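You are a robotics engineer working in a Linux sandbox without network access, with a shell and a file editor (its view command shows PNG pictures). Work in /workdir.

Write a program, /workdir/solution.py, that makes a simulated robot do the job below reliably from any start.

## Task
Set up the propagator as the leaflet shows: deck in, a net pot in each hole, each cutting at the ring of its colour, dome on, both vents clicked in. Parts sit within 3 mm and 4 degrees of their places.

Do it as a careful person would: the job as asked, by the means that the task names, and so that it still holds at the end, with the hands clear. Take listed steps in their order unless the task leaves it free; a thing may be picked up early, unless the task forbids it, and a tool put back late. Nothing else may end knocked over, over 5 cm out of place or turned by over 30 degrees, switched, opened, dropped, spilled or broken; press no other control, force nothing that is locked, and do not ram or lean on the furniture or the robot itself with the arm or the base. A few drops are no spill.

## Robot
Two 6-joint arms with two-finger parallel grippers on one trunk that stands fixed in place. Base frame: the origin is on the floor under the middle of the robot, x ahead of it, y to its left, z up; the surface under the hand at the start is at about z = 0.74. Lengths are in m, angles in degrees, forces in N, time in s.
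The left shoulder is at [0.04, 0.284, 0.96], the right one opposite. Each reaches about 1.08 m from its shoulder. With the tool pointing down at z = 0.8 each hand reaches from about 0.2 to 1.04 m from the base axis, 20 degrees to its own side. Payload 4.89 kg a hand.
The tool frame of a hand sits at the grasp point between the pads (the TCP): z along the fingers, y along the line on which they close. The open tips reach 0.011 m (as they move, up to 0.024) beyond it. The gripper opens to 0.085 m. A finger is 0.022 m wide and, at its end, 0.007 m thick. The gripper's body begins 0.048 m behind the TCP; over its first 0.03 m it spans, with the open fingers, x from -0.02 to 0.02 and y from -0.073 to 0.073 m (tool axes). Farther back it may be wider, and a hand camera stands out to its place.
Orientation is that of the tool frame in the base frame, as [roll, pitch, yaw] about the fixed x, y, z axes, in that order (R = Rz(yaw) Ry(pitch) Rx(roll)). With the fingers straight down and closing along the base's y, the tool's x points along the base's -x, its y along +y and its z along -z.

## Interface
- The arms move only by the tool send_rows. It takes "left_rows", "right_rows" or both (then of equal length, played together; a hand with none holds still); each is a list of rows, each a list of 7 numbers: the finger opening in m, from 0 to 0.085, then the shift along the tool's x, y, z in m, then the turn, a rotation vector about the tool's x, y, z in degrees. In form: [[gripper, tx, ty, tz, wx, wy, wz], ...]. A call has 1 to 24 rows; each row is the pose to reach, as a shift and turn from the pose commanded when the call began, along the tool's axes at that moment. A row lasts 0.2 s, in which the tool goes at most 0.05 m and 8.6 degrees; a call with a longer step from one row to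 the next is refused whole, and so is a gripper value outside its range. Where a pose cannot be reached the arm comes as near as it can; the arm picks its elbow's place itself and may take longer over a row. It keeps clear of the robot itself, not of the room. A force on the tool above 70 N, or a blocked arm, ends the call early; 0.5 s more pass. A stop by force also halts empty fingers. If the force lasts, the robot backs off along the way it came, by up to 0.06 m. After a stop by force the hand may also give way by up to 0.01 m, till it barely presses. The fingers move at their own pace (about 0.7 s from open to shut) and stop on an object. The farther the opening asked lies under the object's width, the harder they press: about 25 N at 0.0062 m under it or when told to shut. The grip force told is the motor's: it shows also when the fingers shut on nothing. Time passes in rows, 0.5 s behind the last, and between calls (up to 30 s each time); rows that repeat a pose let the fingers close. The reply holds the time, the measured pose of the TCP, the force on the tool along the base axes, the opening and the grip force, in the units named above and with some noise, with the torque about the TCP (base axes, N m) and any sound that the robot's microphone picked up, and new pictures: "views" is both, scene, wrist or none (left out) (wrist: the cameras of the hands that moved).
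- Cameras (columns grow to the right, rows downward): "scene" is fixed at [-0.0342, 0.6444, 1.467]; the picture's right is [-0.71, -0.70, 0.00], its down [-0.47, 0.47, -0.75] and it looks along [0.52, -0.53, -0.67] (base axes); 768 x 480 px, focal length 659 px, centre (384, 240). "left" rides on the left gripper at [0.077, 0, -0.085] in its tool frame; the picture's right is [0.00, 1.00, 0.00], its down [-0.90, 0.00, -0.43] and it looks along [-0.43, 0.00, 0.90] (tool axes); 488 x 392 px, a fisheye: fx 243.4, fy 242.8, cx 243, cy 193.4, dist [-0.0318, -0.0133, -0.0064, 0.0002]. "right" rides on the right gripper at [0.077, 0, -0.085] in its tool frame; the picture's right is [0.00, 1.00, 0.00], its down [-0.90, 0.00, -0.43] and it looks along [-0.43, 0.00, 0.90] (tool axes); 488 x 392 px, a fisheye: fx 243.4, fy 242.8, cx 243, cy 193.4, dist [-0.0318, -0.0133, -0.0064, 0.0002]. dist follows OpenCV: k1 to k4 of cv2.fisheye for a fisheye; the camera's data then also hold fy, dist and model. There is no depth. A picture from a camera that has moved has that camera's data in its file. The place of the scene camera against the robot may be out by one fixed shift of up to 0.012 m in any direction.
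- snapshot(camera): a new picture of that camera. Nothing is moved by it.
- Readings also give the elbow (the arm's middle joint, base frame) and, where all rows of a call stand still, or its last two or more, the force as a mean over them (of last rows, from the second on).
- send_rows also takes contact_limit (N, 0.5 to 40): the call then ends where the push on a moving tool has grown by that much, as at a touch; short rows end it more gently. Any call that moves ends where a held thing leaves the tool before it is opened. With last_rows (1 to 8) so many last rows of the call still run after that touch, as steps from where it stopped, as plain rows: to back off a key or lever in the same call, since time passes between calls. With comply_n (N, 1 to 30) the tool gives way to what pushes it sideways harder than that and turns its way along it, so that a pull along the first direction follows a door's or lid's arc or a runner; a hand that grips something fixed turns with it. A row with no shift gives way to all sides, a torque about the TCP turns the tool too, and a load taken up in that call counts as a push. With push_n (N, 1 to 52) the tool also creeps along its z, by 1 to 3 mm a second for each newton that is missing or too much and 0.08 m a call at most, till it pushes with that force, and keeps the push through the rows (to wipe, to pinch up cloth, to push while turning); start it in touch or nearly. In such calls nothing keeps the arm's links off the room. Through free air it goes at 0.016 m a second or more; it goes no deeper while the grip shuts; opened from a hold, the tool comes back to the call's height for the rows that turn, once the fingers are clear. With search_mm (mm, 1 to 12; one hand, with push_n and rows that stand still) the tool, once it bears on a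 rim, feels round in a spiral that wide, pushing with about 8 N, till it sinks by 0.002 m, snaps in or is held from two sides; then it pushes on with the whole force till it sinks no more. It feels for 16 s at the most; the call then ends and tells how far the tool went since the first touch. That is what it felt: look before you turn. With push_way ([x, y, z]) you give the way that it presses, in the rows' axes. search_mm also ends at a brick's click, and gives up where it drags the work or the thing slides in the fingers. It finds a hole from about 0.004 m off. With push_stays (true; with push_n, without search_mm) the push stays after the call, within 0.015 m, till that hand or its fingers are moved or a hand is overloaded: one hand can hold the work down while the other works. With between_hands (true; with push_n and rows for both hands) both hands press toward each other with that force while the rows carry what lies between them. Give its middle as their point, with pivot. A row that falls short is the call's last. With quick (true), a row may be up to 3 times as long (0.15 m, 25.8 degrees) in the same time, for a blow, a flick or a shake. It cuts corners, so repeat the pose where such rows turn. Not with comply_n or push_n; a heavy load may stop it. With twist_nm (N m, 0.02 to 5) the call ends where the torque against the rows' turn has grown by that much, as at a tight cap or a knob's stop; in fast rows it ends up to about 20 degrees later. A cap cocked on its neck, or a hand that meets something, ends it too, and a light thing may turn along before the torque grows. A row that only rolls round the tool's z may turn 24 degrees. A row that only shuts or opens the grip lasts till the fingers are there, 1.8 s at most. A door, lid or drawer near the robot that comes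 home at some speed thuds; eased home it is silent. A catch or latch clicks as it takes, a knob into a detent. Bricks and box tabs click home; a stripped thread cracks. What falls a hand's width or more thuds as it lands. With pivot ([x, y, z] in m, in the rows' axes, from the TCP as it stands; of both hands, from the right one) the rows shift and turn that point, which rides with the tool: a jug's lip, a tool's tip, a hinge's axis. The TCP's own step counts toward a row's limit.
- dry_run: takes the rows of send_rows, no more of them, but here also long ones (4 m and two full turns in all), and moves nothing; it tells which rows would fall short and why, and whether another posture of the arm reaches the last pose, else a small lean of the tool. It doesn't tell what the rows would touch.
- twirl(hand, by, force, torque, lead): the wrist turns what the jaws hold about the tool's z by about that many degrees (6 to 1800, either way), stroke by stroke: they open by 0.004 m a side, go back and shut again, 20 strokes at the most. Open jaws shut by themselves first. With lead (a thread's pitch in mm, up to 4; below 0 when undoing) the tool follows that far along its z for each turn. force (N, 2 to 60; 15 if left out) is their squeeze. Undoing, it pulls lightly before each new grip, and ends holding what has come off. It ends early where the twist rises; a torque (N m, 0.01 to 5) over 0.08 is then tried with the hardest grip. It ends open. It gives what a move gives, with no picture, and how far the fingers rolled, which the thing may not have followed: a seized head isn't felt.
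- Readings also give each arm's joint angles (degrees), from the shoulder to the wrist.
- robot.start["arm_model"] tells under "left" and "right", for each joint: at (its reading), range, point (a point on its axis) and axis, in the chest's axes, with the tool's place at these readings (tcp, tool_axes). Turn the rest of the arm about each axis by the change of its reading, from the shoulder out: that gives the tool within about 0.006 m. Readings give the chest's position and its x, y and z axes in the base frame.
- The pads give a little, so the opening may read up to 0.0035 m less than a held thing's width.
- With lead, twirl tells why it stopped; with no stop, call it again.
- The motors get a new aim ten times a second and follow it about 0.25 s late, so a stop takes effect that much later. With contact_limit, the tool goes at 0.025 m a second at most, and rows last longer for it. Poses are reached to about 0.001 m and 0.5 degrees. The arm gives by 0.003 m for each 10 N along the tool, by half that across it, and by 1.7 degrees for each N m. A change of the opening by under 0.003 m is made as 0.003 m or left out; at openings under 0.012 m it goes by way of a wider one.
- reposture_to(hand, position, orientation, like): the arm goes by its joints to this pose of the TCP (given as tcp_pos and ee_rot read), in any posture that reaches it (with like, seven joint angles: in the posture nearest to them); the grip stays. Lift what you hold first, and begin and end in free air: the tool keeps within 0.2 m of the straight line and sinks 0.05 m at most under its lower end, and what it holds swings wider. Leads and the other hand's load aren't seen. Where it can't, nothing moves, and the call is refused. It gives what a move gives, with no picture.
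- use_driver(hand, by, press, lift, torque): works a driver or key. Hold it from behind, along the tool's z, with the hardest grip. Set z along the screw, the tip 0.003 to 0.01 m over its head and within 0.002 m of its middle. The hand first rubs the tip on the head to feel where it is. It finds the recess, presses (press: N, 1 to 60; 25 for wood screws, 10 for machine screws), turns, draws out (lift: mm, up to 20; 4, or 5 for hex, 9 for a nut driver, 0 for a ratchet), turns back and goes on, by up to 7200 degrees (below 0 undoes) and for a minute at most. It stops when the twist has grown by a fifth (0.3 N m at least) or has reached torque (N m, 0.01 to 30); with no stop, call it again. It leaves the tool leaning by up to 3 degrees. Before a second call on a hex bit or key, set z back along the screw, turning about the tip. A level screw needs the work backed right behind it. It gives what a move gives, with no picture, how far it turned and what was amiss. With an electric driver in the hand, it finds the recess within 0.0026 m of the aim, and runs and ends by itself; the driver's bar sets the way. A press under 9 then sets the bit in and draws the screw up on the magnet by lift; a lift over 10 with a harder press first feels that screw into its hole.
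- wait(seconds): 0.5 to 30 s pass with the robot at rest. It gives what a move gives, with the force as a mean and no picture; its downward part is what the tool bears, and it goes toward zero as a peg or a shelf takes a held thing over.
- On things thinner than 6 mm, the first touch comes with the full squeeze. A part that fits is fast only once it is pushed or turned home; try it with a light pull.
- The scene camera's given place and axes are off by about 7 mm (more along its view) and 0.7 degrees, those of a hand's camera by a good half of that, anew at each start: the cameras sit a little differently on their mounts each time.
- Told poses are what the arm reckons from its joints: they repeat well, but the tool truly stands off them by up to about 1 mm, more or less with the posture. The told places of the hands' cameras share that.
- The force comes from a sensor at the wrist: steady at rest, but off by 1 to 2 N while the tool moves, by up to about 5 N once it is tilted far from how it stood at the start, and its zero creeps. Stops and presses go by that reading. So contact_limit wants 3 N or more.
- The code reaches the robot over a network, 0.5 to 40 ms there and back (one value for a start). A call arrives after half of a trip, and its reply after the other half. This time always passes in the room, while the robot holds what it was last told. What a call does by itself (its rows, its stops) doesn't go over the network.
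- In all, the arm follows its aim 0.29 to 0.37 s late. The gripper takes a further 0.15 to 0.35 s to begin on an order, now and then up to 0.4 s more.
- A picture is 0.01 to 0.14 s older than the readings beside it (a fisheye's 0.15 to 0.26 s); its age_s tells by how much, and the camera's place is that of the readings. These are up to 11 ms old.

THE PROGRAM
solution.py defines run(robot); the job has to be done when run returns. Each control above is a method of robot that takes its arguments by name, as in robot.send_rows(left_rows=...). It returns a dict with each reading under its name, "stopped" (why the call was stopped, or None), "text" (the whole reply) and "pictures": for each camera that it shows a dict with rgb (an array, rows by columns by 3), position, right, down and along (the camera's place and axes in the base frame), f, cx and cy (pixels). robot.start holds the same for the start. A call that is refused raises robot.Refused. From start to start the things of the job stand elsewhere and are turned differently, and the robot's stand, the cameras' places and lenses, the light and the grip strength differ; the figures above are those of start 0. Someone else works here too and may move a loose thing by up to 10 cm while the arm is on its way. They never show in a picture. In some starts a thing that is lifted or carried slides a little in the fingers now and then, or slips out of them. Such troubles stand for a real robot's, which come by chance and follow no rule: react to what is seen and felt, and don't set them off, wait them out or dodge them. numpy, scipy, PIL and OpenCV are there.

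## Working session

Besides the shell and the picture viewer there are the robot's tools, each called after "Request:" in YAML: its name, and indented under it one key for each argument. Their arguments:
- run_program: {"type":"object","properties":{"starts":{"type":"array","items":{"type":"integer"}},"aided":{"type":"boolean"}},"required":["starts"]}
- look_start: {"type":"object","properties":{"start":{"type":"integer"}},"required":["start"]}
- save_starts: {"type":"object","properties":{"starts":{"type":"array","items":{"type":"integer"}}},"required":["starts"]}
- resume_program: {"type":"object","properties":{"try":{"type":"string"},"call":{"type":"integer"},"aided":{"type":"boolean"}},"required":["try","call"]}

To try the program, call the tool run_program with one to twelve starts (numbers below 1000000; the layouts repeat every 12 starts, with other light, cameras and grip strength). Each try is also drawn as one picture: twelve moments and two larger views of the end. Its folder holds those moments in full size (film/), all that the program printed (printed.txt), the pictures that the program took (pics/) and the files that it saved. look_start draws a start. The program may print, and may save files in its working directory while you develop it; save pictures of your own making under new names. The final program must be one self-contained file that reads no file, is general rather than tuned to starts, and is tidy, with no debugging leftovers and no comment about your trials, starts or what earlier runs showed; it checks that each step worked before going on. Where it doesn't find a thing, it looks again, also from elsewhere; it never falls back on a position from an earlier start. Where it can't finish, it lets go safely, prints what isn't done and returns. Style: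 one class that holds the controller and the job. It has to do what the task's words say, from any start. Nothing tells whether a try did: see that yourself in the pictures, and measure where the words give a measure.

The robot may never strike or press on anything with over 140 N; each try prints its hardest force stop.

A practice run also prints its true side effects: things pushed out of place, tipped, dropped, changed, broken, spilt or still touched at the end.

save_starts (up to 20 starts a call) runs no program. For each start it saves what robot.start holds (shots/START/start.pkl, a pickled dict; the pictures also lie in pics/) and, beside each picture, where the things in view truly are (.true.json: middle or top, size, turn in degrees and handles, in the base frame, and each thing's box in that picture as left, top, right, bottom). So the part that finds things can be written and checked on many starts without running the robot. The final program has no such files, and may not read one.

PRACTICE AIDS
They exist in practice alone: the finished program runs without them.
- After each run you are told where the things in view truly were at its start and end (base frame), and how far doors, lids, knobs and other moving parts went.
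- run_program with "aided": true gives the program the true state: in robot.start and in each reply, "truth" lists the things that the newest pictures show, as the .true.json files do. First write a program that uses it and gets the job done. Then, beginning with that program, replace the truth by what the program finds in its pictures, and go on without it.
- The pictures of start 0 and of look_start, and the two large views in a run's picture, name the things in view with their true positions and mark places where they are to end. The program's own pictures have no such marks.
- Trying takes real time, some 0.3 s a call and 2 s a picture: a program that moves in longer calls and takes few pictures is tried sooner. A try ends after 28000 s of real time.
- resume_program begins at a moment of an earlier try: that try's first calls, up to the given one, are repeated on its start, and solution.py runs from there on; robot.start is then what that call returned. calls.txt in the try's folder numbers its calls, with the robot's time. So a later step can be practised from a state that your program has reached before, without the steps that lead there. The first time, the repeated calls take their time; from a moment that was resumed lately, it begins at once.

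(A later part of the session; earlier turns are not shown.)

```bash
cd /workdir/dev; sed -n 1,420p p3_job.py
```

```text
# ---------------------------------------------------------------- the robot

OPEN = 0.085
TRIES = 10                                 # for each step
SURE = 0.7                                 # a part that is seen less plainly than this gets a closer look
BEAM = (0.19, 0.83)                        # the hands keep out of the robot's own beam: ahead of it or above it
SIDES = {"left": 1, "right": -1}
OTHER = {"left": "right", "right": "left"}


class Trouble(Exception):
    """A step went wrong; it may be tried again."""


class Propagator:
    """The controller and the job."""

    def __init__(self, robot):
        self.robot, self.reading = robot, robot.start
        self.hand = None                   # the working hand; the other one waits aside
        self.opening = {hand: OPEN for hand in SIDES}
        self.offset, self.tint = {}, {}    # of each camera
        self.board = 0.745                 # the height of the board, until it is measured
        self.centre = None                 # where the base was first seen
        self.big = {}                      # base, deck and dome
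        self.assembled = {"base"}          # those of them that are in their places
        self.loose = []                    # small parts that are not in their places
        self.seated = {}                   # the others by kind and hole, in the frame of deck or dome
        self.surveys = {}                  # the views of each side, while they are up to date
        self.searches = []                 # where else to look for a part that is missing
        self.held = None                   # the part in the hand, in the tool's frame
        self.taken = None                  # that part where it was picked up
        self.blocked = []                  # tool poses at which a grasp has failed
        self.heard = ""                    # the sounds since this was last cleared
        self.checked = False               # whether the finished work has been looked over

    # ------------------------------------------------------------ moving

    def pose(self):
        return (np.array(self.reading[self.hand + "_tcp_pos"], float),
                Rotation.from_euler("xyz", self.reading[self.hand + "_ee_rot"], degrees=True).as_matrix())

    def width(self):
        return self.reading[self.hand + "_gripper_width"]

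    def links(self, joints):
        """Points on the joints' axes, those axes, and the tool's pose, at these joint angles."""
        model = self.robot.start["arm_model"][self.hand]
        R, shift = np.eye(3), np.array(self.reading["chest position"], float)
        points, axes = [], []
        for angle, zero, point, axis in zip(joints, model["at"], model["point"], model["axis"]):
            points.append(R @ point + shift)
            axes.append(R @ axis)
            R = R @ about(np.radians(angle - zero) * np.array(axis))
            shift = points[-1] - R @ point
        return np.array(points), np.array(axes), R @ model["tcp"] + shift, R @ np.array(model["tool_axes"]).T

    def reaches(self, p, R):
        """Whether the arm gets to a tool pose well inside its joints' ranges, with its wrist above the parts."""
        model = self.robot.start["arm_model"][self.hand]
        joints, (low, high) = np.array(model["at"], float), np.array(model["range"], float).T
        yaw, tilt, roll = angles(R @ DOWN)
        for share in (0.25, 0.5, 0.75) + (1.0,) * 12:
            points, axes, at, facing = self.links(joints)
            goal = turn(yaw * share, tilt * share, roll) @ DOWN
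            error = np.r_[p - at, 0.3 * cv2.Rodrigues(goal @ facing.T)[0].ravel()]
            if share == 1.0 and np.linalg.norm(error) < 0.001:
                inside = (low == high) | ((joints > low + 10) & (joints < high - 10))
                return inside.all() and 35 < joints[5] < 145 and points[3:6, 2].min() > self.board + 0.19
            J = np.hstack([np.cross(axes, at - points), 0.3 * axes]).T
            step = np.degrees(J.T @ np.linalg.solve(J @ J.T + 1e-4 * np.eye(6), error))
            joints += step * min(1.0, 45 / (np.abs(step).max() + 1e-9))
        return False

    def send(self, rows, **options):
        self.reading = self.robot.send_rows(**{self.hand + "_rows": np.asarray(rows, float).tolist()}, **options)
        self.heard += str(self.reading.get("heard") or "")
        return self.reading["stopped"]

    def move(self, p, R=None, step=0.04, **options):
        """Goes straight to a pose, never turning the wrist through its end; tells why it stopped, if it did."""
        R = self.pose()[1] if R is None else R
        while True:
            here, facing = self.pose()
            first, last = angles(facing @ DOWN), angles(R @ DOWN)
            count = int(max(np.linalg.norm(p - here) / step, np.linalg.norm(last - first) / 7.5)) + 1
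            shares = np.arange(1, count + 1) / count
            turns = [facing.T @ turn(*(first + (last - first) * share)) @ DOWN for share in shares]
            rows = np.c_[np.full(count, self.opening[self.hand]), np.outer(shares, (p - here) @ facing),
                         Rotation.from_matrix(turns).as_rotvec(degrees=True)]
            if count <= 24:
                return self.send(rows, **options)
            stopped = self.send(rows[:20], **options)
            if stopped or np.linalg.norm(self.pose()[0] - here - (p - here) * shares[19]) > 0.02:
                return stopped or "a pose is out of reach"

    def go(self, p, R=None, **options):
        """A move that has to arrive."""
        stopped = self.move(p, R, **options)
        if stopped or np.linalg.norm(self.pose()[0] - p) > 0.008:
            raise Trouble(stopped or "a pose is out of reach")

    def lower(self, p, R, slack=0.002):
        """Comes down to a pose, slowly at the end; tells whether it got there before it touched anything."""
        if self.pose()[0][2] < p[2] + 0.025 or not self.move(p + 0.016 * UP, R, contact_limit=4):
            self.move(p, R, step=0.002, contact_limit=4)
        return self.pose()[0][2] < p[2] + slack

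    def grip(self, opening):
        self.opening[self.hand] = opening
        self.send([[opening, 0, 0, 0, 0, 0, 0]])

    def things(self, but=None):
        """Every part whose place is known."""
        seated = [outer(part, self.big[HOLDERS[kind]].p, self.big[HOLDERS[kind]].R)
                  for (kind, _), part in self.seated.items() if kind != "pot" and HOLDERS[kind] in self.big]
        return [part for part in [*self.big.values(), *self.loose, *seated] if part is not but]

    def headroom(self, p, R):
        """The height of the TCP at which the hand and its load pass over everything on the way to a pose."""
        here, facing = self.pose()
        body = hand_corners(self.opening[self.hand]).reshape(-1, 3)
        body = np.vstack([body, skin(self.held)]) if self.held else body
        first, last = angles(facing @ DOWN), angles(R @ DOWN)
        body = np.vstack([body @ (turn(*(first + (last - first) * share)) @ DOWN).T for share in (0, 0.5, 1)])
        points, way = np.vstack([skin(*self.things()), np.r_[here[:2], self.board]]), (p - here)[:2]
        share = np.clip((points - here)[:, :2] @ way / (way @ way + 1e-9), 0, 1)
        beside = np.linalg.norm((points - here)[:, :2] - np.outer(share, way), axis=1)
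        order = np.argsort(beside)
        tops = np.interp(np.hypot(body[:, 0], body[:, 1]) + 0.025, beside[order], np.maximum.accumulate(points[order, 2]))
        least = 0.065 if self.held and self.hand in self.surveys else 0.11 if self.held else 0.125
        return float((np.maximum(tops, self.board + least) - body[:, 2]).max() + 0.015)

    def travel(self, p, R):
        """Goes up and across to above a pose, or to it if it is high enough."""
        (here, facing), height = self.pose(), self.headroom(p, R)
        if here[2] < height - 0.004:
            self.go(np.r_[here[:2], height], facing)
        self.go(np.r_[p[:2], max(p[2], height)], R)

    def park(self):
        self.opening[self.hand] = OPEN
        self.travel(np.array([0.45, 0.5 * SIDES[self.hand], self.board + 0.33]), tool(0))

    def use(self, hand):
        """Makes a hand the working one; calibrates its camera the first time."""
        if hand != self.hand:
            self.hand = OTHER[hand]
            self.park()
            self.hand = hand
        if hand not in self.offset:
            self.calibrate()

    def use_for(self, p):
        """Takes the hand of that side, unless the working one is near enough."""
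        if (p[1] - self.centre[1]) * SIDES[self.hand] < -0.13:
            self.use(OTHER[self.hand])

    # ------------------------------------------------------------ looking

    def picture(self, load=False):
        """A view from where the hand is, once it is at rest. It leaves out the fingers and, unless wanted, their load."""
        self.send([[self.opening[self.hand], 0, 0, 0, 0, 0, 0]], views="wrist")
        view, (p, R) = new_view(self.reading["pictures"][self.hand]), self.pose()
        mount(view, self.offset.get(self.hand, np.zeros(6)))
        for box in hand_corners(self.width())[:16]:
            hide(view, box @ R.T + p)
        if self.hand not in self.tint:
            self.tint[self.hand] = board_tint(view, patch(*np.array(
                [(0.42, -0.4, 0), (0.66, -0.4, 0), (0.66, 0.4, 0), (0.42, 0.4, 0)]) + self.board * UP, count=50))
        balance(view, self.tint[self.hand])
        if self.held and not load:
            self.hide_load(view)
        return view

    def hide_load(self, view):
        part = outer(self.held, *self.pose())
        hide(view, placed(part, SHAPES["dome"].pieces[0][1]) if part.kind == "dome" else skin(part), 2)

    def look(self, target, distance, yaw=0.0, tilt=15.0):
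        """A view of a point, in a list; the list is empty where the arm can't get to take one."""
        start, R0 = self.robot.start, Rotation.from_euler("xyz", self.robot.start[self.hand + "_ee_rot"], degrees=True)
        camera = start["pictures"][self.hand]
        aim = R0.inv().apply(np.array(camera["position"]) + distance * np.array(camera["along"])
                             - start[self.hand + "_tcp_pos"])
        for share in (1.0, 0.7, 0.4, 0.0):
            R = tool(yaw * share, tilt * share)
            if self.reaches(target - R @ aim, R):
                self.opening[self.hand] = self.opening[self.hand] if self.held else OPEN
                self.travel(target - R @ aim, R)
                return [self.picture()]
        return []

    def overview(self, x=0.56, y=0.15):
        return self.look(np.array([x, y * SIDES[self.hand], self.board]), 0.43, 0, 15)

    def spot(self, views, kind, near=None):
        """The best place of a big part in these views, on the board or in the base; or None."""
        area = ((0.25, -0.7), (0.9, 0.7)) if near is None else (near[:2] - 0.2, near[:2] + 0.2)
        guesses = [altered(guess, sunk=0.004 * (kind == "dome" and rise > 0) - 0.001) for rise in {0.0, SEATS[kind]}
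                   for guess in search(views, kind, area, self.board + rise, 0.5)[:3]]
        if kind == "base":                 # a deck in it hides its green floor
            guesses += [altered(guess, kind=kind, p=guess.p - SEATS["deck"] * UP)
                        for guess in search(views, "deck", area, self.board + SEATS["deck"], 0.5)[:1]]
        if kind == "dome":                 # the base is as green as the handle, but lower
            guesses = [guess for guess in guesses if guess.p[2] > self.board or apart(guess.p, self.big["base"].p) > 0.1]
        if kind in self.big:
            guesses.append(altered(self.big[kind], score=0.5))
        fits = [fit(views, guess, (0.02, 0.02, 0.01 if len(views) > 1 else 0.003), (1, 1, 10) if kind != "deck" else 5,
                    reaches=(12, 10, 7, 5, 3, 2, 2)) for guess in guesses]
        return max((part for part in fits if part.share > 0.3), key=lambda part: part.share * part.score, default=None)

    def locate(self, kind):
        """Measures a big part from two sides, where it was last seen or wherever it now is."""
        side, found = SIDES[self.hand], self.big.get(kind)
        for place in (None, (0.56, 0.15), (0.5, 0.38), (0.66, -0.05), (0.42, 0.1)):
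            if place:
                views = self.overview(*place)
                found = self.spot(views, kind) if views else None
            for _ in range(2):
                if found:
                    target = placed(found, SHAPES[kind].middle * UP)
                    distance = 0.2 if kind == "dome" else 0.25
                    views = self.look(target, distance, 0, 10) + self.look(target, distance, -80 * side, 15)
                    found = self.spot(views, kind, target) if len(views) > 1 else None
                    if found and found.share > 0.6 and apart(found.p, target) < 0.04:
                        return self.note(self.levelled(views, found))
        raise Trouble(f"the {kind} is not to be seen")

    def levelled(self, views, part):
        """A big part that stands about flat on the board or in the base, measured anew as standing just so."""
        for rise in (0.0, SEATS[part.kind]):
            if lean(part.R) < 2.5 and abs(part.p[2] - self.board - rise) < 0.004:
                yaw, swing = angles(part.R)[0], 2.0
                if rise and abs(off := wrap(yaw - angles(self.big["base"].R)[0], 180)) < 2.5:
                    yaw, swing = yaw - off, 0.25
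                part = altered(part, p=np.r_[part.p[:2], self.board + rise], R=turn(yaw))
                return fit(views, part, (0.003, 0.003, 0.0001), (0.02, 0.02, swing), reaches=(4, 3, 2, 2))
        return part

    def note(self, part):
        """Keeps a big part's new place. What is assembled with it has moved with it."""
        old = self.big.get(part.kind)
        if part.kind != "deck" and old and old.R[:, 0] @ part.R[:, 0] < 0:
            part.R = part.R @ turn(180)
        if part.kind in self.assembled and old and apart(old.p, part.p) > 0.005 and abs(old.p[2] - part.p[2]) < 0.004:
            self.big.update({kind: outer(inner(self.big[kind], old.p, old.R), part.p, part.R) for kind in self.assembled})
        self.big[part.kind] = part
        return part

    def in_base(self, kind):
        """Whether the deck or the dome was last seen in its place."""
        part = inner(self.big[kind], self.big["base"].p, self.big["base"].R)
        return (apart(part.p, [0, 0]) < 0.006 and abs(part.p[2] - SEATS[kind]) < 0.004
                and abs(wrap(angles(part.R)[0], 180)) < 4 and lean(self.big[kind].R) < 2.5)

    def calibrate(self):
        """Finds how the camera sits on the hand, and the board's height, from the deck's rings seen from five sides."""
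        for place in ((0.56, 0.15), (0.5, 0.35), (0.64, 0.0), (0.45, -0.1)):
            views = self.overview(*place)
            deck = self.spot(views, "deck") if views else None
            if deck:
                side, offset = SIDES[self.hand], np.zeros(6)
                views = [view for yaw, tilt, distance in ((80, 25, 0.26), (40, -15, 0.28), (0, 15, 0.3), (-40, 30, 0.26),
                                                          (-100, 0, 0.26))
                         for view in self.look(deck.p, distance, yaw * side, tilt)]
                deck = fit(views, deck, 0.02, (2, 2, 10), reaches=(9, 8, 6, 4, 3, 2, 2), offset=offset) if views else deck
                if len(views) > 3 and deck.share > 0.7:
                    if not self.offset:
                        self.board = deck.p[2] - SEATS["deck"] * (deck.p[2] > self.board + SEATS["deck"] / 2)
                    self.offset[self.hand] = offset
                    return self.note(deck)
        raise Trouble("the deck is not to be seen")

    def survey(self, hand, wide=False):
        """Finds the loose parts on the bench, on one hand's side."""
        self.use(hand)
        side = SIDES[hand]
        stops = [(-0.15, 0.0), (0.0, 0.13), (-0.15, 0.17), (-0.15, 0.33), (0.0, 0.32), (-0.08, 0.47)]
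        if wide:
            stops = [(0.03, 0.0), (-0.2, -0.04), (-0.08, 0.1), (-0.24, 0.14), (0.06, 0.22), (-0.1, 0.27), (-0.24, 0.34),
                     (0.04, 0.45), (-0.16, 0.5), (-0.05, 0.6)]
        views = [view for x, y in stops
                 for view in self.look(np.r_[self.centre[:2] + [x, side * y], self.board], 0.3, 0, 12 if x < -0.1 else 22)]
        low, high = sorted(self.centre[1] + side * np.array([-0.2, 0.75]))
        found = []
        for kind in sorted({kind for kind, index in PLACES if (kind, index) not in self.seated}):
            for guess in search(views, kind, ((0.22, low), (self.centre[0] + 0.25, high)), self.board, 0.42):
                part = None if self.covers("base", guess.p) else identify(views, guess)
                if part and self.on_bench(part) and self.is_new(part, found):
                    found.append(part)
        seen_anew = [part for part in self.loose if not wide and 0 < side * (part.p - self.centre)[1] + 0.03]
        self.loose = found + [part for part in self.loose if all(part is not other for other in seen_anew)
                              and self.is_new(part, found)]
        self.surveys[hand] = views
        if "dome" not in self.assembled:
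            dome = self.spot(views, "dome")
            if dome and dome.share > 0.55:
                self.big["dome"] = dome

    def covers(self, kind, p):
        """Whether a place is within a big part's footprint."""
        return (np.abs((p - self.big[kind].p) @ self.big[kind].R)[:2] < [0.1, 0.07]).all()

    def on_bench(self, part):
        """Whether a part that was seen rests on the board or the table. One that stands is set straight."""
        if not -BOARD - 0.007 < skin(part)[:, 2].min() - self.board < 0.008:
            return False
        if lean(part.R) < 10:
            foot = self.board - BOARD * (part.p[2] < self.board - 0.55 * BOARD)
            part.p, part.R = np.r_[placed(part, SHAPES[part.kind].middle * UP)[:2], foot], turn(angles(part.R)[0])
        return True

    def is_new(self, part, others):
        """Whether a part that was seen is none of the others, and none that is seated."""
        middle = SHAPES[part.kind].middle * UP
        known = [(other, 0.022) for other in others] + [(self.seat(kind, index), 0.01) for kind, index in self.seated]
        return all(other.kind != part.kind or np.linalg.norm(placed(other, middle) - placed(part, middle)) > least
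                   for other, least in known)

    def look_round(self, kind):
        """Views of the deck or the dome from three sides."""
        target = placed(self.locate(kind), TOPS[kind] * UP)
        return [view for yaw, tilt in ((-80, 15), (0, 20), (70, 15))
                for view in self.look(target, 0.26, yaw * SIDES[self.hand], tilt)]

    def review(self):
        """Looks into the deck's holes and notes what sits in them; gives the views."""
        views, deck = self.look_round("deck"), self.big["deck"]
        for index, (colour, _) in enumerate(HOLES):
            pot, cutting = self.seat("pot", index), self.seated.pop(("cutting", index), None)
            planted = self.sits("cutting", index, views)
            if planted or self.sits("pot", index, views):
                self.seated["pot", index] = inner(pot, deck.p, deck.R)
            else:
                self.seated.pop(("pot", index), None)
            if planted:
                part = spin_leaves(views, self.seat("cutting", index))
                if cutting or part.colour == colour:
                    self.seated["cutting", index] = cutting or inner(part, deck.p, deck.R)
                elif self.is_new(part, self.loose):
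                    self.loose.append(altered(part, score=1.0))
        return views

    def search_top(self, holder, kind):
        """Finds parts of a kind that have fallen on the deck or the dome."""
        self.use_for(self.big[holder].p)
        views, middle = self.review() if holder == "deck" else self.look_round(holder), self.big[holder].p
        level = middle[2] + TOPS[holder]
        for guess in search(views, kind, (middle[:2] - 0.12, middle[:2] + 0.12), level, 0.42):
            part = identify(views, guess) if self.covers(holder, guess.p) else None
            if part and placed(part, SHAPES[kind].middle * UP)[2] > level - 0.003 and self.is_new(part, self.loose):
                self.loose.append(altered(part, score=1.0))

    def seat(self, kind, index):
        """A small part as it is to sit in a hole of the deck or the dome."""
        hole = VENT_HOLES[index] if kind == "vent" else HOLES[index][1]
        return Record(kind=kind, p=placed(self.big[HOLDERS[kind]], hole - SUNK[kind] * UP), R=np.eye(3), sunk=SUNK[kind] - 0.003)

    def follow(self, kind, view):
        """Brings a big part's place up to date from one more view; tells whether it is still about there."""
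        part = fit([view], self.big[kind], (0.004, 0.004, 0.0003), (0.05, 0.05, 0.3 if kind == "dome" else 3))
        if part.share < 0.55 or apart(part.p, self.big[kind].p) > 0.008:
            return False
        self.note(part)
        return True

    def sits(self, kind, index, views, least=0.5):
        """Whether a small part is seen to sit in its hole."""
        seat = self.seat(kind, index)
        part = fit(views, seat, (0.002, 0.002, 0.0005 if len(views) < 2 else 0.003), 1.5, reaches=(4, 3, 2, 2))
        if kind == "pot":                  # an empty hole is as dark as a pot, but not out to the flange's edge
            flange, ring = (brightness(views, placed(part, circle(radius, 0.038))) for radius in (0.0205, 0.025))
            part.share *= flange < 0.75 * ring
        return part.share > least and np.linalg.norm(placed(part, seat.sunk * UP) - placed(seat, seat.sunk * UP)) < 0.0035

    # ------------------------------------------------------------ planning

    def room(self, p, R, openings, points):
        """The least gap round the hand at a pose, up to 12 mm; far below zero if it is in the bench or the robot."""
        corners = hand_corners(openings[0])[4:].reshape(-1, 3) @ R.T + p
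        floor = np.where(corners[:, 0] < BEAM[0], BEAM[1], self.board + 0.008)
        behind = corners[np.abs(corners[:, 1] - self.centre[1]) < 0.25] - [self.centre[0] + 0.13, 0, self.board]
        in_leaflet = lean(R @ DOWN) > 10 and (behind[:, 0] > 0.4 * behind[:, 2]).any()
        if (corners[:, 2] < floor).any() or in_leaflet:
            return -1.0
        local = (points - p) @ R
        local = local[(np.abs(local[:, :2]) < [0.115, 0.09]).all(1) & (local[:, 2] < 0.04)]
        spoilt = any(apart(p, q) < 0.015 and np.trace(R.T @ Q) > 2.85 for q, Q in self.blocked)
        return min([0.012] + [gap(local, hand_bars(opening)) for opening in openings]) - 0.01 * spoilt

    def grasp(self, part, yaw, tilt):
        """The tool pose that takes a part, with the tips above what it rests on."""
        grip, R = GRIPS[part.kind], tool(yaw, tilt)
        touch = placed(part, grip.z * UP)
        spare = touch[2] - skin(part)[:, 2].min() - 0.003 - 0.011 * abs(R[2, 0])
        return touch - R[:, 2] * (tips(grip.width) - min(grip.depth, spare / abs(R[2, 2]))), R

    def grasps(self, part):
        """The ways (yaw, tilt) to take a part, the best first."""
        grip, (spin, pitch, _), tipped = GRIPS[part.kind], angles(part.R), lean(part.R)
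        if part.kind in ("deck", "dome"):
            ways = [(wrap(spin), pitch, 0.0), (wrap(spin + 180), -pitch, 0.0)]
        elif tipped < 10 and part.kind == "cutting":                   # the knuckles have to pass the leaves
            ways = [(wrap(spin + half + off), 0.0, abs(off - 5) * 2e-4) for half in (0, 180) for off in range(-23, 34, 7)]
        elif tipped < 10:
            ways = [(yaw, 0.0, 0.0) for yaw in range(-100, 101, 10)]
        else:
            heading = np.degrees(np.arctan2(part.R[1, 2], part.R[0, 2]))
            best = min(tipped, 45)
            ways = [(wrap(heading + half + off), tilt * (-1 if half else 1), (best - tilt) * 1e-4 + abs(off) * 3e-4)
                    for half in (0, 180) for tilt in np.linspace(0, best, 7) for off in ((0,) if tipped < 150 else (0, 45, 90, 135))]
        points = skin(*self.things(but=part), *([part] if part.kind == "cutting" and tipped >= 10 else []))
        points = points[np.linalg.norm(points - placed(part, 0.021 * UP), axis=1) > 0.03] if tipped >= 10 else points
        rated = []
        for yaw, tilt, cost in ways:
            p, R = self.grasp(part, yaw, tilt)
            room = self.room(p, R, (grip.wide, grip.width), points)
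```

```bash
cd /workdir/dev; sed -n 420,800p p3_job.py
```

```text
            room = self.room(p, R, (grip.wide, grip.width), points)
            if room > -0.012 and self.reaches(p, R):
                rated.append((3 * min(room, 0.004) + room / 3 - cost - max(abs(yaw) - 60, 0) * 4e-5, yaw, tilt))
        return [way[1:] for way in sorted(rated, reverse=True)]

    def holding(self, held, place, yaw, tipped=0.0):
        """The tool pose that brings a held round part to a place, upright or tipped by so much."""
        axis = DOWN @ held.R[:, 2]
        own = np.degrees(np.arctan2(axis[0], axis[2]))
        R = tool(yaw, min(wrap(tipped - own), wrap(-tipped - own), key=abs))
        return place - R @ held.p, R

    def free_places(self):
        """Bare places on the board on the working hand's side, the roomiest first."""
        grid = np.array([[*self.centre[:2] + [x, y * SIDES[self.hand]], self.board]
                         for x in np.arange(-0.18, 0.05, 0.025) for y in np.arange(0.1, 0.38, 0.025)])
        disc = stack((0.008, 0), (0.018, 0), (0.028, 0), (0.038, 0))
        bare = shown(self.surveys[self.hand], "board", grid[:, None] + disc, 2).mean(1)
        room = np.linalg.norm(grid[:, None, :2] - skin(*self.things())[::3, :2], axis=2).min(1)
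        merit = np.minimum(room, 0.12) - 0.5 * (1 - bare)
        return [grid[index] for index in np.argsort(-merit)[:14] if room[index] > 0.04]

    def way_down(self, held, places, tipped):
        """A tool pose that sets a held part down at one of these places, upright or tipped; or None."""
        points, rated = skin(*self.things()), []
        for rank, place in enumerate(places):
            for yaw in range(-120, 121, 30):
                p, R = self.holding(held, place, yaw, tipped)
                part = outer(held, p, R)
                p = p + place - np.r_[placed(part, SHAPES[held.kind].middle * UP)[:2], skin(part)[:, 2].min()]
                room = self.room(p, R, (GRIPS[held.kind].wide,), points) if lean(R @ DOWN) < 62 else -1
                rated.append((room - 1e-4 * rank - 1e-5 * abs(yaw) + 0.003 * part.R[0, 2], room, p, R))
        return next(((p, R) for _, room, p, R in sorted(rated, key=lambda way: -way[0])
                     if room > 0.005 and self.reaches(p, R)), None)

    def way_in(self, kind, index):
        """The yaw at which the held part goes into its hole, leaving room for the cuttings still to come.

        A vent goes in with the camera over the dome's handle.
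        """
        openings, points, yaws = (GRIPS[kind].width + 0.008,), skin(*self.things()), range(-100, 101, 10)
        later = [other for other in range(len(HOLES)) if kind == "cutting" and other != index and (kind, other) not in self.seated]
        plain = inner(Record(kind=kind, p=np.zeros(3), R=np.eye(3)), *self.grasp(Record(kind=kind, p=np.zeros(3), R=np.eye(3)), 0, 0))
        poses = [[self.holding(plain, self.seat(kind, other).p, yaw) for yaw in yaws] for other in later]
        rooms = [[self.room(*pose, openings, points) for pose in hole] for hole in poses]
        rated = []
        for yaw in yaws:
            p, R = self.holding(self.held, self.seat(kind, index).p, yaw)
            if self.reaches(p, R):
                room, leaves = self.room(p, R, openings, points), skin(outer(self.held, p, R))
                left = [max(min(before, gap((leaves - q) @ Q, hand_bars(openings[0]))) for before, (q, Q) in zip(*hole))
                        for hole in zip(rooms, poses)]
                sees = 0.05 * min(R[:2, 0] @ (self.big["dome"].p - p)[:2], 0.05) if kind == "vent" else 0
                rated.append((min([room, *left]) + 0.3 * room + sees - 1e-5 * abs(yaw), yaw))
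        if not rated:
            raise Trouble(f"the hole for the {kind} is out of reach")
        return max(rated)[1]

    # ------------------------------------------------------------ handling

    def pick(self, part, yaw, tilt):
        """Looks at a part once more from just above, takes it and lifts it."""
        grip, big = GRIPS[part.kind], part.kind in self.big
        p, R = self.grasp(part, yaw, tilt)
        self.travel(p, R)
        self.opening[self.hand] = grip.wide
        above = p + UP * (skin(part)[:, 2].max() + 0.012 - p[2] + tips(grip.wide))
        self.go(np.r_[p[:2], min(above[2], self.pose()[0][2])], R, contact_limit=4)
        swing = (0.1, 0.1, 2) if lean(part.R) < 10 else (2, 2, 3)
        seen = fit([self.picture()], part, (0.002, 0.002, 0.0005), swing)
        if seen.share < 0.5 or apart(seen.p, part.p) > 0.006:
            raise Trouble(f"the {part.kind} is not where it was")
        if big:
            yaw += wrap(angles(seen.R)[0] - angles(part.R)[0])
        p, R = self.grasp(seen, yaw, tilt)
        self.go(np.r_[p[:2], self.pose()[0][2]], R)
        if not self.lower(p, R):
            self.blocked.append((p, R))
            raise Trouble(f"the hand is stopped above the {part.kind}")
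        self.grip(max(grip.width - 0.009, 0.0))
        if not -0.0045 < self.width() - grip.width < 0.003:
            self.blocked.append((p, R))
            raise Trouble(f"the fingers did not close on the {part.kind}")
        self.held, self.taken = altered(inner(seen, *self.pose()), sunk=-1), seen
        touch = placed(self.held, grip.z * UP) * [1, 0, 1]             # the fingers have centred it
        if big:                                                        # and squared it to their pads
            spin, pitch, _ = angles(DOWN @ self.held.R)
            self.held.R = DOWN @ turn(180 * round(spin / 180), pitch)
        self.held.p = touch - self.held.R @ (grip.z * UP)
        self.loose = [other for other in self.loose if other is not part]
        self.big.pop(part.kind, None)
        self.go(self.pose()[0] + 0.03 * UP, step=0.008)

    def check_hold(self):
        """Measures how the part now sits in the fingers; gives the view, with that part hidden."""
        view, (p, R), kind = self.picture(load=True), self.pose(), self.held.kind
        before, shift = outer(self.held, p, R), (0.002, 0.0007, 0.003)
        part = fit([view], before, shift, (0.05, 4, 0.2), axes=R, reaches=(9, 7, 5, 3, 2, 2))
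        if kind in HOLDERS and lean(before.R.T @ part.R) < 3:          # too little to tell on so small a part
            part = fit([view], before, shift, 0.05, axes=R, reaches=(9, 7, 5, 3, 2, 2))
        if abs(self.width() - GRIPS[kind].width) > 0.005 or part.share < 0.35:
            raise Trouble(f"the {kind} is not in the hand as it was")
        self.held = inner(part, p, R)
        self.hide_load(view)
        return view

    def release(self):
        """Opens a little and rises straight off the part."""
        part, p = outer(self.held, *self.pose()), self.pose()[0]
        self.held = None
        self.grip(GRIPS[part.kind].width + (0.02 if part.kind in ("deck", "dome") else 0.009))
        self.go(p + UP * (skin(part)[:, 2].max() + 0.015 - p[2] + tips(0)), step=0.012)
        return part

    def set_down(self, p, R):
        self.travel(p, R)
        if not self.lower(p - 0.001 * UP, R, slack=0.005):
            raise Trouble(f"the {self.held.kind} is stopped above the board")
        return self.release()

    def right(self, part):
        """Stands a fallen part up on a free place. Where that takes two moves, the first lays it down there."""
        places, ways = self.free_places(), self.grasps(part)
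        for tipped in (0.0, 82.0):
            for way in ways[:8]:
                if self.way_down(inner(part, *self.grasp(part, *way)), places, tipped):
                    self.pick(part, *way)
                    self.travel(self.pose()[0], self.pose()[1])
                    self.check_hold()
                    down = self.way_down(self.held, places, tipped)
                    if not down:
                        raise Trouble(f"there is no room to set the {part.kind} down")
                    return self.inspect(self.set_down(*down))
        raise Trouble(f"the fallen {part.kind} can't be taken")

    def inspect(self, part):
        """Takes a closer look at where a small part may be on the bench, and keeps what is found there."""
        self.use_for(part.p)
        target = placed(part, SHAPES[part.kind].middle * UP)
        views = [view for x, y in ((-0.08, 0), (0.03, 0.08), (0.03, -0.08)) for view in self.look(target + [x, y, 0], 0.25, 0, 20)]
        self.loose = [other for other in self.loose if other is not part]
        for guess in search(views, part.kind, (target[:2] - 0.06, target[:2] + 0.06), self.board, 0.42) if views else []:
            found = identify(views, guess)
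            if found and found.score > 0.56 and self.on_bench(found) and self.is_new(found, self.loose):
                self.loose.append(altered(found, score=1.0))
                return

    def wanted(self, kind, colour):
        """How many holes still want such a part."""
        return sum(place[0] == kind and name == colour and place not in self.seated for place, name in PLACES.items())

    def at_hand(self, kind, colour):
        """The loose parts of a kind. Once all green cuttings are seen, the yellower ones are the lime ones."""
        parts = [part for part in self.loose if part.kind == kind and part.score > SURE]
        greens = [part for part in parts if kind == "cutting" and part.colour != "purple"]
        limes = self.wanted("cutting", "lime")
        if len(greens) == limes + self.wanted("cutting", "marbled"):
            for rank, part in enumerate(sorted(greens, key=lambda part: -part.yellow)):
                part.colour = "lime" if rank < limes else "marbled"
        return [part for part in parts if part.colour == colour]

    def find(self, kind, colour):
        """The loose part to take next. Where one is missing, it is looked for more closely and in more places."""
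        for hand in sorted(SIDES, key=lambda hand: hand != self.hand):
            if hand not in self.surveys:
                self.survey(hand)
        while len(self.at_hand(kind, colour)) < self.wanted(kind, colour):
            doubtful = [part for part in self.loose if part.kind == kind and part.score <= SURE]
            if doubtful:
                self.inspect(max(doubtful, key=lambda part: part.score))
            elif not self.searches:
                break
            elif (place := self.searches.pop(0)) in SIDES:
                self.survey(place, wide=True)
            elif place in self.big and (place == "dome" or "dome" not in self.assembled):
                self.search_top(place, kind)
        parts, base = self.at_hand(kind, colour), self.big["base"]
        return min(parts, key=lambda part: (not self.covers("base", part.p), lean(part.R) > 20, apart(part.p, base.p)),
                   default=None)

    def put_back(self):
        """Sets down what is in the hand: where it was taken, else on a free place, else on what stops it."""
        R = self.taken.R @ self.held.R.T
        ways = [(self.taken.p - R @ self.held.p, R)]
        if self.held.kind in HOLDERS and self.hand in self.surveys:
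            ways += filter(None, [self.way_down(self.held, self.free_places(), 0.0)])
        for p, R in ways:
            self.travel(p, R)
            if self.lower(p - 0.001 * UP, R, slack=0.005):
                break
        return self.release()

    def recover(self):
        """After trouble: empties the hand, lifts it, and forgets what may have changed."""
        if self.held and abs(self.width() - GRIPS[self.held.kind].width) < 0.005:
            part = self.put_back()
        else:
            part = self.held and altered(self.taken, p=np.r_[self.pose()[0][:2], self.board])
            self.held = None
            self.grip(min(self.width() + 0.006, OPEN))
        if part and part.kind in SEATS:
            self.big[part.kind] = part
        self.surveys, self.searches = {}, ["deck", "dome", *SIDES]
        self.travel(*self.pose())

    # ------------------------------------------------------------ the job

    def begin(self):
        self.use("right")
        self.centre = self.locate("base").p

    def put_in_base(self, kind):
        """The deck, with its lime rings to the left, or the dome."""
        if kind not in self.big:
            self.locate(kind)
        self.use_for(self.big[kind].p)
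        if self.hand not in self.surveys:
            self.survey(self.hand)
        part = self.locate(kind)
        if kind == "deck" or apart(part.p, self.big["base"].p) > 0.12:  # the dome does not hide the base
            if kind == "dome" and self.review() and len(self.seated) < 2 * len(HOLES):
                raise Trouble("the deck is not planted yet")
            self.locate("base")
        if not self.in_base(kind):
            base = self.big["base"]
            heading = wrap(angles(base.R)[0] - 90, 180) + 90
            turns = [heading - angles(part.R)[0] + half for half in ((0,) if kind == "deck" else (0, 180))]
            ways = [(way, by) for way in self.grasps(part) for by in turns
                    if self.reaches(base.p + 0.12 * UP, tool(way[0] + by))]
            if not ways:
                raise Trouble(f"the {kind} can't be taken")
            way, by = min(ways, key=lambda pair: abs(wrap(pair[0][0] + pair[1])) // 30 + abs(pair[0][0]) / 45)
            self.pick(part, *way)
            self.lower_into_base(round(wrap(angles(part.R)[0] + by - angles(base.R)[0]) / 180) * 180)
            self.locate(kind)
        if not self.in_base(kind):
            raise Trouble(f"the {kind} does not sit in the base")
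        self.assembled.add(kind)

    def lower_into_base(self, yaw):
        """Carries the held deck or dome over the base, at that yaw to it, and lets it down."""
        kind = self.held.kind

        def goal():
            R = turn(angles(self.big["base"].R)[0] + yaw) @ self.held.R.T
            return self.big["base"].p + SEATS[kind] * UP - R @ self.held.p, R

        self.travel(*goal())
        view = self.check_hold()
        if kind == "dome":
            self.follow("base", view)
        p, R = goal()
        self.go(np.r_[p[:2], self.pose()[0][2]], R)
        if not self.ease_in(p - 0.001 * UP, R):
            raise Trouble(f"the {kind} does not go into the base")
        self.big[kind] = altered(self.release(), sunk=0.003)

    def ease_in(self, p, R):
        """Lowers the deck or the dome. Where it bears on the rim, the torque tells the side, and it is moved off it."""
        for _ in range(5):
            if self.lower(p, R, slack=0.005):
                return True
            here, torque = self.pose()[0], np.array(self.reading[self.hand + "_torque"])
            if here[2] > p[2] + 0.02:
                break
            self.move(here - 0.0015 * UP, R)
            p = p - 0.0014 * unit(np.cross(UP, self.reading[self.hand + "_torque"] - torque))
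            self.go(here + 0.005 * UP, R)
            self.go(np.r_[p[:2], self.pose()[0][2]], R)
        return False

    def fill(self, kind, index):
        """Puts a pot or a cutting into a hole of the deck, or clicks a vent into the dome. One that lies is only stood up."""
        part = self.find(kind, PLACES[kind, index])
        if (kind, index) in self.seated:   # it has fallen into its place
            return
        if not part:
            raise Trouble(f"no loose {kind} is to be seen")
        self.use_for(part.p)
        if lean(part.R) > 20:
            return self.right(part)
        ways = self.grasps(part)
        if not ways:
            raise Trouble(f"the {kind} can't be taken")
        self.pick(part, *ways[0])
        self.insert(kind, index)

    def insert(self, kind, index):
        holder = HOLDERS[kind]
        for _ in range(2):
            yaw = self.way_in(kind, index)
            self.travel(*self.holding(self.held, self.seat(kind, index).p, yaw))
            if self.follow(holder, self.check_hold()):
                break
            self.locate(holder)
        seat = self.seat(kind, index)
        p, R = self.holding(self.held, seat.p, yaw)
        surface = seat.p[2] + SUNK[kind] + 0.003 * (kind == "cutting")
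        p[2] = max(p[2], surface + 0.001 + tips(GRIPS[kind].width) * abs(R[2, 2]) + 0.011 * abs(R[2, 0]))
        self.travel(p, R)
        if kind == "vent":
            self.click(p, R)
        elif not self.lower(p, R, slack=0.004):
            raise Trouble(f"the {kind} does not go into its hole")
        part = altered(self.release(), p=seat.p)
        if kind != "vent":
            view = self.picture()
            if not (self.follow(holder, view) and self.sits(kind, index, [view])):
                if not self.sits(kind, index, self.look_round(holder)):
                    raise Trouble(f"the {kind} does not sit in its hole")
        self.seated[kind, index] = inner(part, self.big[holder].p, self.big[holder].R)

    def click(self, p, R):
        """Brings the held vent into its hole and pushes until it is heard to click."""
        self.heard = ""
        if not self.lower(p + 0.001 * UP, R, slack=0.003):
            self.send([[self.opening[self.hand], 0, 0, 0, 0, 0, 0]] * 2, push_n=16, search_mm=5)
        for force in (16, 22, 28, None):
            if "snap" in self.heard or "click" in self.heard:
                return
            if force:
                self.move(self.pose()[0] - 0.012 * UP, R, step=0.001, contact_limit=force)
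        raise Trouble("the vent does not click")

    def check(self):
        """Looks the finished work over."""
        views = self.look_round("dome")
        if not self.in_base("dome"):
            self.assembled.remove("dome")
            raise Trouble("the dome has left its seat")
        for index in range(len(VENT_HOLES)):
            if not self.sits("vent", index, views, 0.3):
                del self.seated["vent", index]
                raise Trouble("a vent has left its hole")
        self.checked = True

    def to_do(self):
        """The steps that are not done yet, by name, in the leaflet's order."""
        steps = [("the first look", self.centre is not None, self.begin),
                 ("the deck", "deck" in self.assembled, partial(self.put_in_base, "deck"))]
        steps += [(f"the {kind} for {colour} ring {index % 2 + 1}", (kind, index) in self.seated, partial(self.fill, kind, index))
                  for kind in ("pot", "cutting") for index, (colour, _) in enumerate(HOLES)]
        steps += [("the dome", "dome" in self.assembled, partial(self.put_in_base, "dome"))]
        steps += [(f"vent {index + 1}", ("vent", index) in self.seated, partial(self.fill, "vent", index))
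                  for index in range(len(VENT_HOLES))]
        steps += [("the last look", self.checked, self.check)]
        return {name: step for name, done, step in steps if not done}

    def attempt(self, name, step):
        try:
            step()
            return True
        except (Trouble, self.robot.Refused) as trouble:
            print(f"{name}: {trouble}")
            return False

    def run(self):
        tries, self.searches = Counter(), ["deck", "dome", *SIDES]
        while self.to_do() and max(tries.values(), default=0) < TRIES:
            name, step = next(iter(self.to_do().items()))
            tries[name] += 1
            if not self.attempt(name, step):
                while not self.attempt("backing off", self.recover) and tries[name] < TRIES:
                    tries[name] += 1
        if self.held:
            self.attempt("letting go", self.let_go)
        self.attempt("clearing the hand", self.park)
        print("Not done: " + ", ".join(self.to_do()) if self.to_do() else "The propagator is set up.")

    def let_go(self):
        """The last resort: lowers what is held until it rests on something, and opens."""
        p, R = self.pose()
        self.move(np.r_[p[:2], self.board], R, contact_limit=4)
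        self.release()


def run(robot):
    Propagator(robot).run()
```

```bash
cd /workdir/dev; cat p1_geom.py p2a_parts.py
```

```text
"""Sets up a propagator: deck, net pots, cuttings, dome and vents, in the leaflet's order.

The hand cameras are calibrated on the deck's rings. Parts are found by colour, and their poses
by fitting their outlines. Every grasp is checked against a model of the hand and of the things
round it, and every step is checked by sight or feel and tried again if it did not work.
Lengths are in m and angles in degrees. A part's frame has its origin in the middle of its
foot, z up and x along its long side.
"""
from collections import Counter
from functools import partial
from types import SimpleNamespace as Record

import cv2
import numpy as np
from scipy.spatial.transform import Rotation

UP = np.array([0.0, 0.0, 1.0])
DOWN = np.diag([-1.0, 1.0, -1.0])


# ---------------------------------------------------------------- geometry

def turn(yaw, tilt=0.0, roll=0.0):
    return Rotation.from_euler("ZYX", [yaw, tilt, roll], degrees=True).as_matrix()


def angles(R):
    """The yaw, tilt and roll of turn()."""
    return np.degrees([np.arctan2(R[1, 0], R[0, 0]), -np.arcsin(np.clip(R[2, 0], -1, 1)),
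                       np.arctan2(R[2, 1], R[2, 2])])


def tool(yaw, tilt=0.0):
    """Tool axes with level jaws. A positive tilt raises the camera's side of the hand."""
    return turn(yaw, tilt) @ DOWN


def about(vector):
    """The rotation by a rotation vector in radians."""
    return cv2.Rodrigues(np.asarray(vector, float))[0]


def wrap(angle, period=360.0):
    return (angle + period / 2) % period - period / 2


def unit(v):
    return v / (np.linalg.norm(v, axis=-1, keepdims=True) + 1e-12)


def lean(R):
    """How far a part's axis is from upright."""
    return float(np.degrees(np.arccos(np.clip(R[2, 2], -1, 1))))


def apart(a, b):
    """The distance of two places, seen from above."""
    return float(np.hypot(*(np.asarray(a)[:2] - np.asarray(b)[:2])))


def ramp(value, none, full):
    return np.clip((value - none) / (full - none), 0.0, 1.0)


def circle(radius, z, x=0.0, y=0.0, count=32):
    a = np.arange(count) * 2 * np.pi / count
    return np.stack([x + radius * np.cos(a), y + radius * np.sin(a), np.full(count, z)], 1)


def oblong(half_x, half_y, z, corner):
    """A rectangle with rounded corners."""
    a = np.radians(np.repeat([0, 90, 180, 270], 4) + np.tile([0, 30, 60, 90], 4))
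    sx, sy = np.repeat([1, -1, -1, 1], 4), np.repeat([1, 1, -1, -1], 4)
    return np.stack([sx * (half_x - corner) + corner * np.cos(a),
                     sy * (half_y - corner) + corner * np.sin(a), np.full(16, z)], 1)


def stack(*levels):
    """Circles, given by radius and height, round the z axis."""
    return np.vstack([circle(radius, z) for radius, z in levels])


def dense(loop, spacing=0.004):
    """Evenly spaced points along a closed line."""
    loop = np.vstack([loop, loop[:1]])
    run = np.r_[0, np.cumsum(np.linalg.norm(np.diff(loop, axis=0), axis=1))]
    stops = np.linspace(0, run[-1], max(int(run[-1] / spacing), 8), endpoint=False)
    return np.stack([np.interp(stops, run, column) for column in loop.T], 1)


def patch(a, b, c, d, count=5):
    """Points that cover a four-cornered face."""
    u, v = np.indices((count, count)).reshape(2, -1, 1) / (count - 1)
    return (1 - u) * ((1 - v) * a + v * b) + u * ((1 - v) * d + v * c)


def placed(part, points):
    """Points of a part's frame, in the base frame."""
    return points @ part.R.T + part.p


def altered(part, **changes):
    return Record(**{**vars(part), **changes})


def outer(part, p, R):
    """A part that is given in the frame (p, R), in the base frame."""
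    return altered(part, p=R @ part.p + p, R=R @ part.R)


def inner(part, p, R):
    """A part in the frame (p, R)."""
    return altered(part, p=(part.p - p) @ R, R=R.T @ part.R)


def skin(*parts):
    return np.vstack([np.zeros((0, 3))] + [placed(part, SHAPES[part.kind].skin) for part in parts])


# ---------------------------------------------------------------- the parts

RINGS = {"lime": 0.06, "marbled": 0.0, "purple": -0.06}
HOLES = [(colour, np.array([x, y, 0.005])) for colour, x in RINGS.items() for y in (-0.033, 0.033)]
VENT_HOLES = [np.array([x, 0.0, 0.098]) for x in (-0.058, 0.058)]
SUNK = {"pot": 0.036, "cutting": 0.032, "vent": 0.007}    # a seated part's foot, under the top of its hole
SEATS = {"base": 0.0, "deck": 0.042, "dome": 0.047}       # a seated part's foot, over the base's foot
TOPS = {"deck": 0.005, "dome": 0.098}                     # where the holes are
HOLDERS = {"pot": "deck", "cutting": "deck", "vent": "dome"}
PLACES = {(kind, index): HOLES[index][0] if kind == "cutting" else None      # with the colour that each one wants
          for kind, holes in (("pot", HOLES), ("cutting", HOLES), ("vent", VENT_HOLES)) for index in range(len(holes))}
BOARD = 0.009                                             # the thickness of the board that the parts stand on
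BLADES = np.array([[(0, 0, 58), (5, 12, 75), (22, 2, 93), (5, -11, 76)],
                   [(2, 0, 69), (-4, 12, 85), (-23, -2, 102), (-4, -14, 84)],
                   [(0, 0, 70), (8, -2, 90), (3, 6, 103), (-5, -1, 91)]]) / 1000
LEAVES = np.vstack([patch(*blade) for blade in BLADES])
PLATE, FIN = oblong(0.098, 0.068, 0.005, 0.004), oblong(0.044, 0.003, 0.027, 0.001)
RIM, HANDLE = oblong(0.1021, 0.0721, 0.057, 0.0075), oblong(0.022, 0.007, 0.1185, 0.003)
HANDLE_TOP = oblong(0.0205, 0.0055, 0.12, 0.0015)

# pieces: convex bodies whose outlines are fitted, each with its colour
# marks: points that show a colour (weight > 0) or do not (weight < 0), all about one height
# skin: points that the hand keeps clear of
SHAPES = {
    "base": Record(
        pieces=[("dark green", np.vstack([RIM, RIM * [1, 1, 0]]))], middle=0.057, period=180,
        marks=[("green", dense(RIM * [0.92, 0.9, 1], 0.01), 1), ("green", dense(RIM * [1.2, 1.3, 1], 0.01), -1)],
        skin=np.vstack([dense(RIM), dense(oblong(0.1, 0.07, 0.057, 0.004)), dense(RIM * [1, 1, 0.5], 0.01)])),
    "deck": Record(
        pieces=[(colour, circle(0.0273, z, x, y)) for colour, (x, y, z) in HOLES], middle=0.005, period=360,
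        marks=[(colour, circle(radius, z, x, y, 16), weight / 4) for colour, (x, y, z) in HOLES
               for radius, weight in ((0.0245, 1), (0.0125, -0.5), (0.032, -0.5)) if colour != "marbled"],
        skin=np.vstack([dense(PLATE, 0.008), dense(FIN), dense(FIN * [1, 1, 0.5])])),
    "dome": Record(
        pieces=[("green", np.vstack([HANDLE_TOP, HANDLE, HANDLE - 0.019 * UP, HANDLE_TOP - 0.022 * UP])),
                ("clear", oblong(0.0966, 0.0666, 0.0, 0.005))],
        middle=0.11, period=180,
        marks=[("green", dense(HANDLE * [0.8, 0.4, 1]), 1), ("green", dense(HANDLE * [1.6, 3, 1]), -1)],
        skin=np.vstack([dense(oblong(0.098 - 0.05 * z, 0.068 - 0.05 * z, z, 0.004), 0.008) for z in (0, 0.05, 0.098)]
                       + [dense(HANDLE_TOP), dense(HANDLE), dense(HANDLE - 0.011 * UP)])),
    "pot": Record(
        pieces=[("black", stack((0.022, 0.034), (0.022, 0.0385))), ("black", stack((0.0147, 0), (0.019, 0.034)))],
        middle=0.023, period=1,
        marks=[("black", stack((0.005, 0.023), (0.013, 0.023)), 1), ("black", circle(0.032, 0.023), -0.6)],
        skin=stack((0.0143, 0), (0.0167, 0.018), (0.022, 0.036), (0.022, 0.039))),
    "cutting": Record(
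        pieces=[("brown", stack((0.0122, 0), (0.0159, 0.0415))), ("soil", circle(0.0155, 0.0415))],
        middle=0.024, period=1,
        marks=[("brown", stack((0.004, 0.024), (0.009, 0.024)), 1), ("brown", circle(0.03, 0.024), -0.6)],
        skin=np.vstack([stack((0.012, 0), (0.014, 0.021), (0.0156, 0.042)), LEAVES])),
    "vent": Record(
        pieces=[("orange", stack((0.0162, 0.0065), (0.0162, 0.016)))], middle=0.013, period=1,
        marks=[("orange", stack((0.008, 0.013), (0.013, 0.013)), 1), ("orange", circle(0.026, 0.013), -1)],
        skin=stack((0.00875, 0), (0.016, 0.007), (0.016, 0.019))),
}

# z: where the pads take a part; depth: how far the tips go past that; wide: the opening to come with
GRIPS = {
    "deck": Record(z=0.018, depth=0.008, width=0.006, wide=0.036),
    "dome": Record(z=0.11, depth=0.007, width=0.014, wide=0.044),
    "pot": Record(z=0.037, depth=0.008, width=0.044, wide=0.06),
    "cutting": Record(z=0.042, depth=0.0075, width=0.031, wide=0.046),
    "vent": Record(z=0.013, depth=0.003, width=0.032, wide=0.046),
}

# How well a pixel shows each colour, from its brightness and two hues. The board reads 1, 0, 0.
COLOURS = {
    "green": lambda light, red, yellow: ramp(red, -0.1, -0.2) * ramp(red + 0.4 * yellow, -0.05, -0.13),
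    "lime": lambda light, red, yellow: ramp(red, 0.0, -0.07) * ramp(yellow + red, 0.02, 0.12),
    "marbled": lambda light, red, yellow: ramp(light, 0.6, 1.3),
    "purple": lambda light, red, yellow: ramp(red - yellow, 0.2, 0.4),
    "leaf": lambda light, red, yellow: np.maximum(
        ramp(yellow - 2 * red, 0.08, 0.25) * ramp(red + 0.4 * yellow, -0.2, -0.13), ramp(red - yellow, 0.2, 0.4)),
    "black": lambda light, red, yellow: ramp(light, 0.68, 0.48) * ramp(np.hypot(red, yellow), 0.26, 0.17),
    "brown": lambda light, red, yellow: (ramp(light, 0.74, 0.6) * ramp(1.35 * red - yellow, 0.0, 0.07)
                                         * ramp(yellow, -0.03, 0.05)),
    "board": lambda light, red, yellow: ramp(light, 0.55, 0.7) * ramp(np.hypot(red, yellow), 0.15, 0.08),
    "clear": lambda light, red, yellow: 3 * (np.log(light + 0.05) + red + yellow),  # falls at glass, not at the board's edge
    "dark green": lambda light, red, yellow: COLOURS["green"](light, red, yellow) + 0.3 * ramp(light, 0.9, 0.3),
    "soil": lambda light, red, yellow: COLOURS["brown"](light, red, yellow) * ramp(light, 0.1, 0.45),
    "orange": lambda light, red, yellow: (ramp(light + 1.3 * red, 0.85, 1.0) * ramp(yellow, -0.1, -0.03)
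                                          * ramp(red - 0.5 * np.maximum(yellow, 0), 0.04, 0.1)),
}


# ---------------------------------------------------------------- the hand

def tips(opening):
    """How far the fingertips reach beyond the TCP."""
    return float(np.interp(opening, [0, 0.03, 0.044, 0.06, 0.085], [0.0243, 0.024, 0.0223, 0.0194, 0.0113]))


def hand_bars(opening):
    """One half of the hand as rounded bars: two ends (y, z), a radius, and the span in x. The pad is first."""
    pad, end = opening / 2, tips(opening)
    joint, heel = (pad + 0.007, end - 0.0445), (pad + 0.025, end - 0.046)
    elbow = (np.interp(opening, [0, 0.032, 0.085], [0.055, 0.061, 0.067]),
             np.interp(opening, [0, 0.032, 0.085], [-0.064, -0.07, -0.085]))
    return np.array([[*a, *b, radius, low, high] for a, b, radius, low, high in (
        ((pad + 0.0035, end - 0.003), (pad + 0.0035, end - 0.034), 0.0035, -0.011, 0.011),
        ((pad + 0.009, end - 0.009), (pad + 0.009, end - 0.044), 0.0045, -0.011, 0.011),
        (joint, (0.014, -0.077), 0.006, -0.019, 0.019),
        (joint, heel, 0.006, -0.014, 0.014),
        (heel, elbow, 0.006, -0.014, 0.014),
        ((0, -0.054), (0.011, -0.054), 0.006, -0.02, 0.02),
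        ((0.011, -0.054), (0.035, -0.078), 0.006, -0.02, 0.02),
        ((0, -0.082), (0.035, -0.082), 0.012, -0.032, 0.032),
        ((0, -0.097), (0.008, -0.097), 0.018, -0.056, 0.1),
        ((0, -0.125), (0, -0.25), 0.04, -0.04, 0.04))])


def gap(points, bars):
    """The least distance of points (in the tool's frame) from the hand; below zero inside it."""
    if not len(points):
        return 1.0
    flat = np.stack([np.abs(points[:, 1]), points[:, 2]], 1)[:, None] - bars[:, :2]
    along = bars[:, 2:4] - bars[:, :2]
    share = np.clip((flat * along).sum(2) / (along ** 2).sum(1), 0, 1)
    across = np.linalg.norm(flat - share[..., None] * along, axis=2) - bars[:, 4]
    beside = np.maximum(bars[:, 5] - points[:, :1], points[:, :1] - bars[:, 6])
    outside = np.hypot(np.maximum(across, 0), np.maximum(beside, 0))
    return float((outside + np.minimum(np.maximum(across, beside), 0)).min())


def hand_corners(opening):
    """The corners of a box round each bar of the whole hand."""
    return np.array([[(x, side * (y + dy), z + dz) for x in bar[5:] for y, z in (bar[:2], bar[2:4])
                      for dy in (-bar[4], bar[4]) for dz in (-bar[4], bar[4])]
                     for bar in hand_bars(opening) for side in (-1, 1)])
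```

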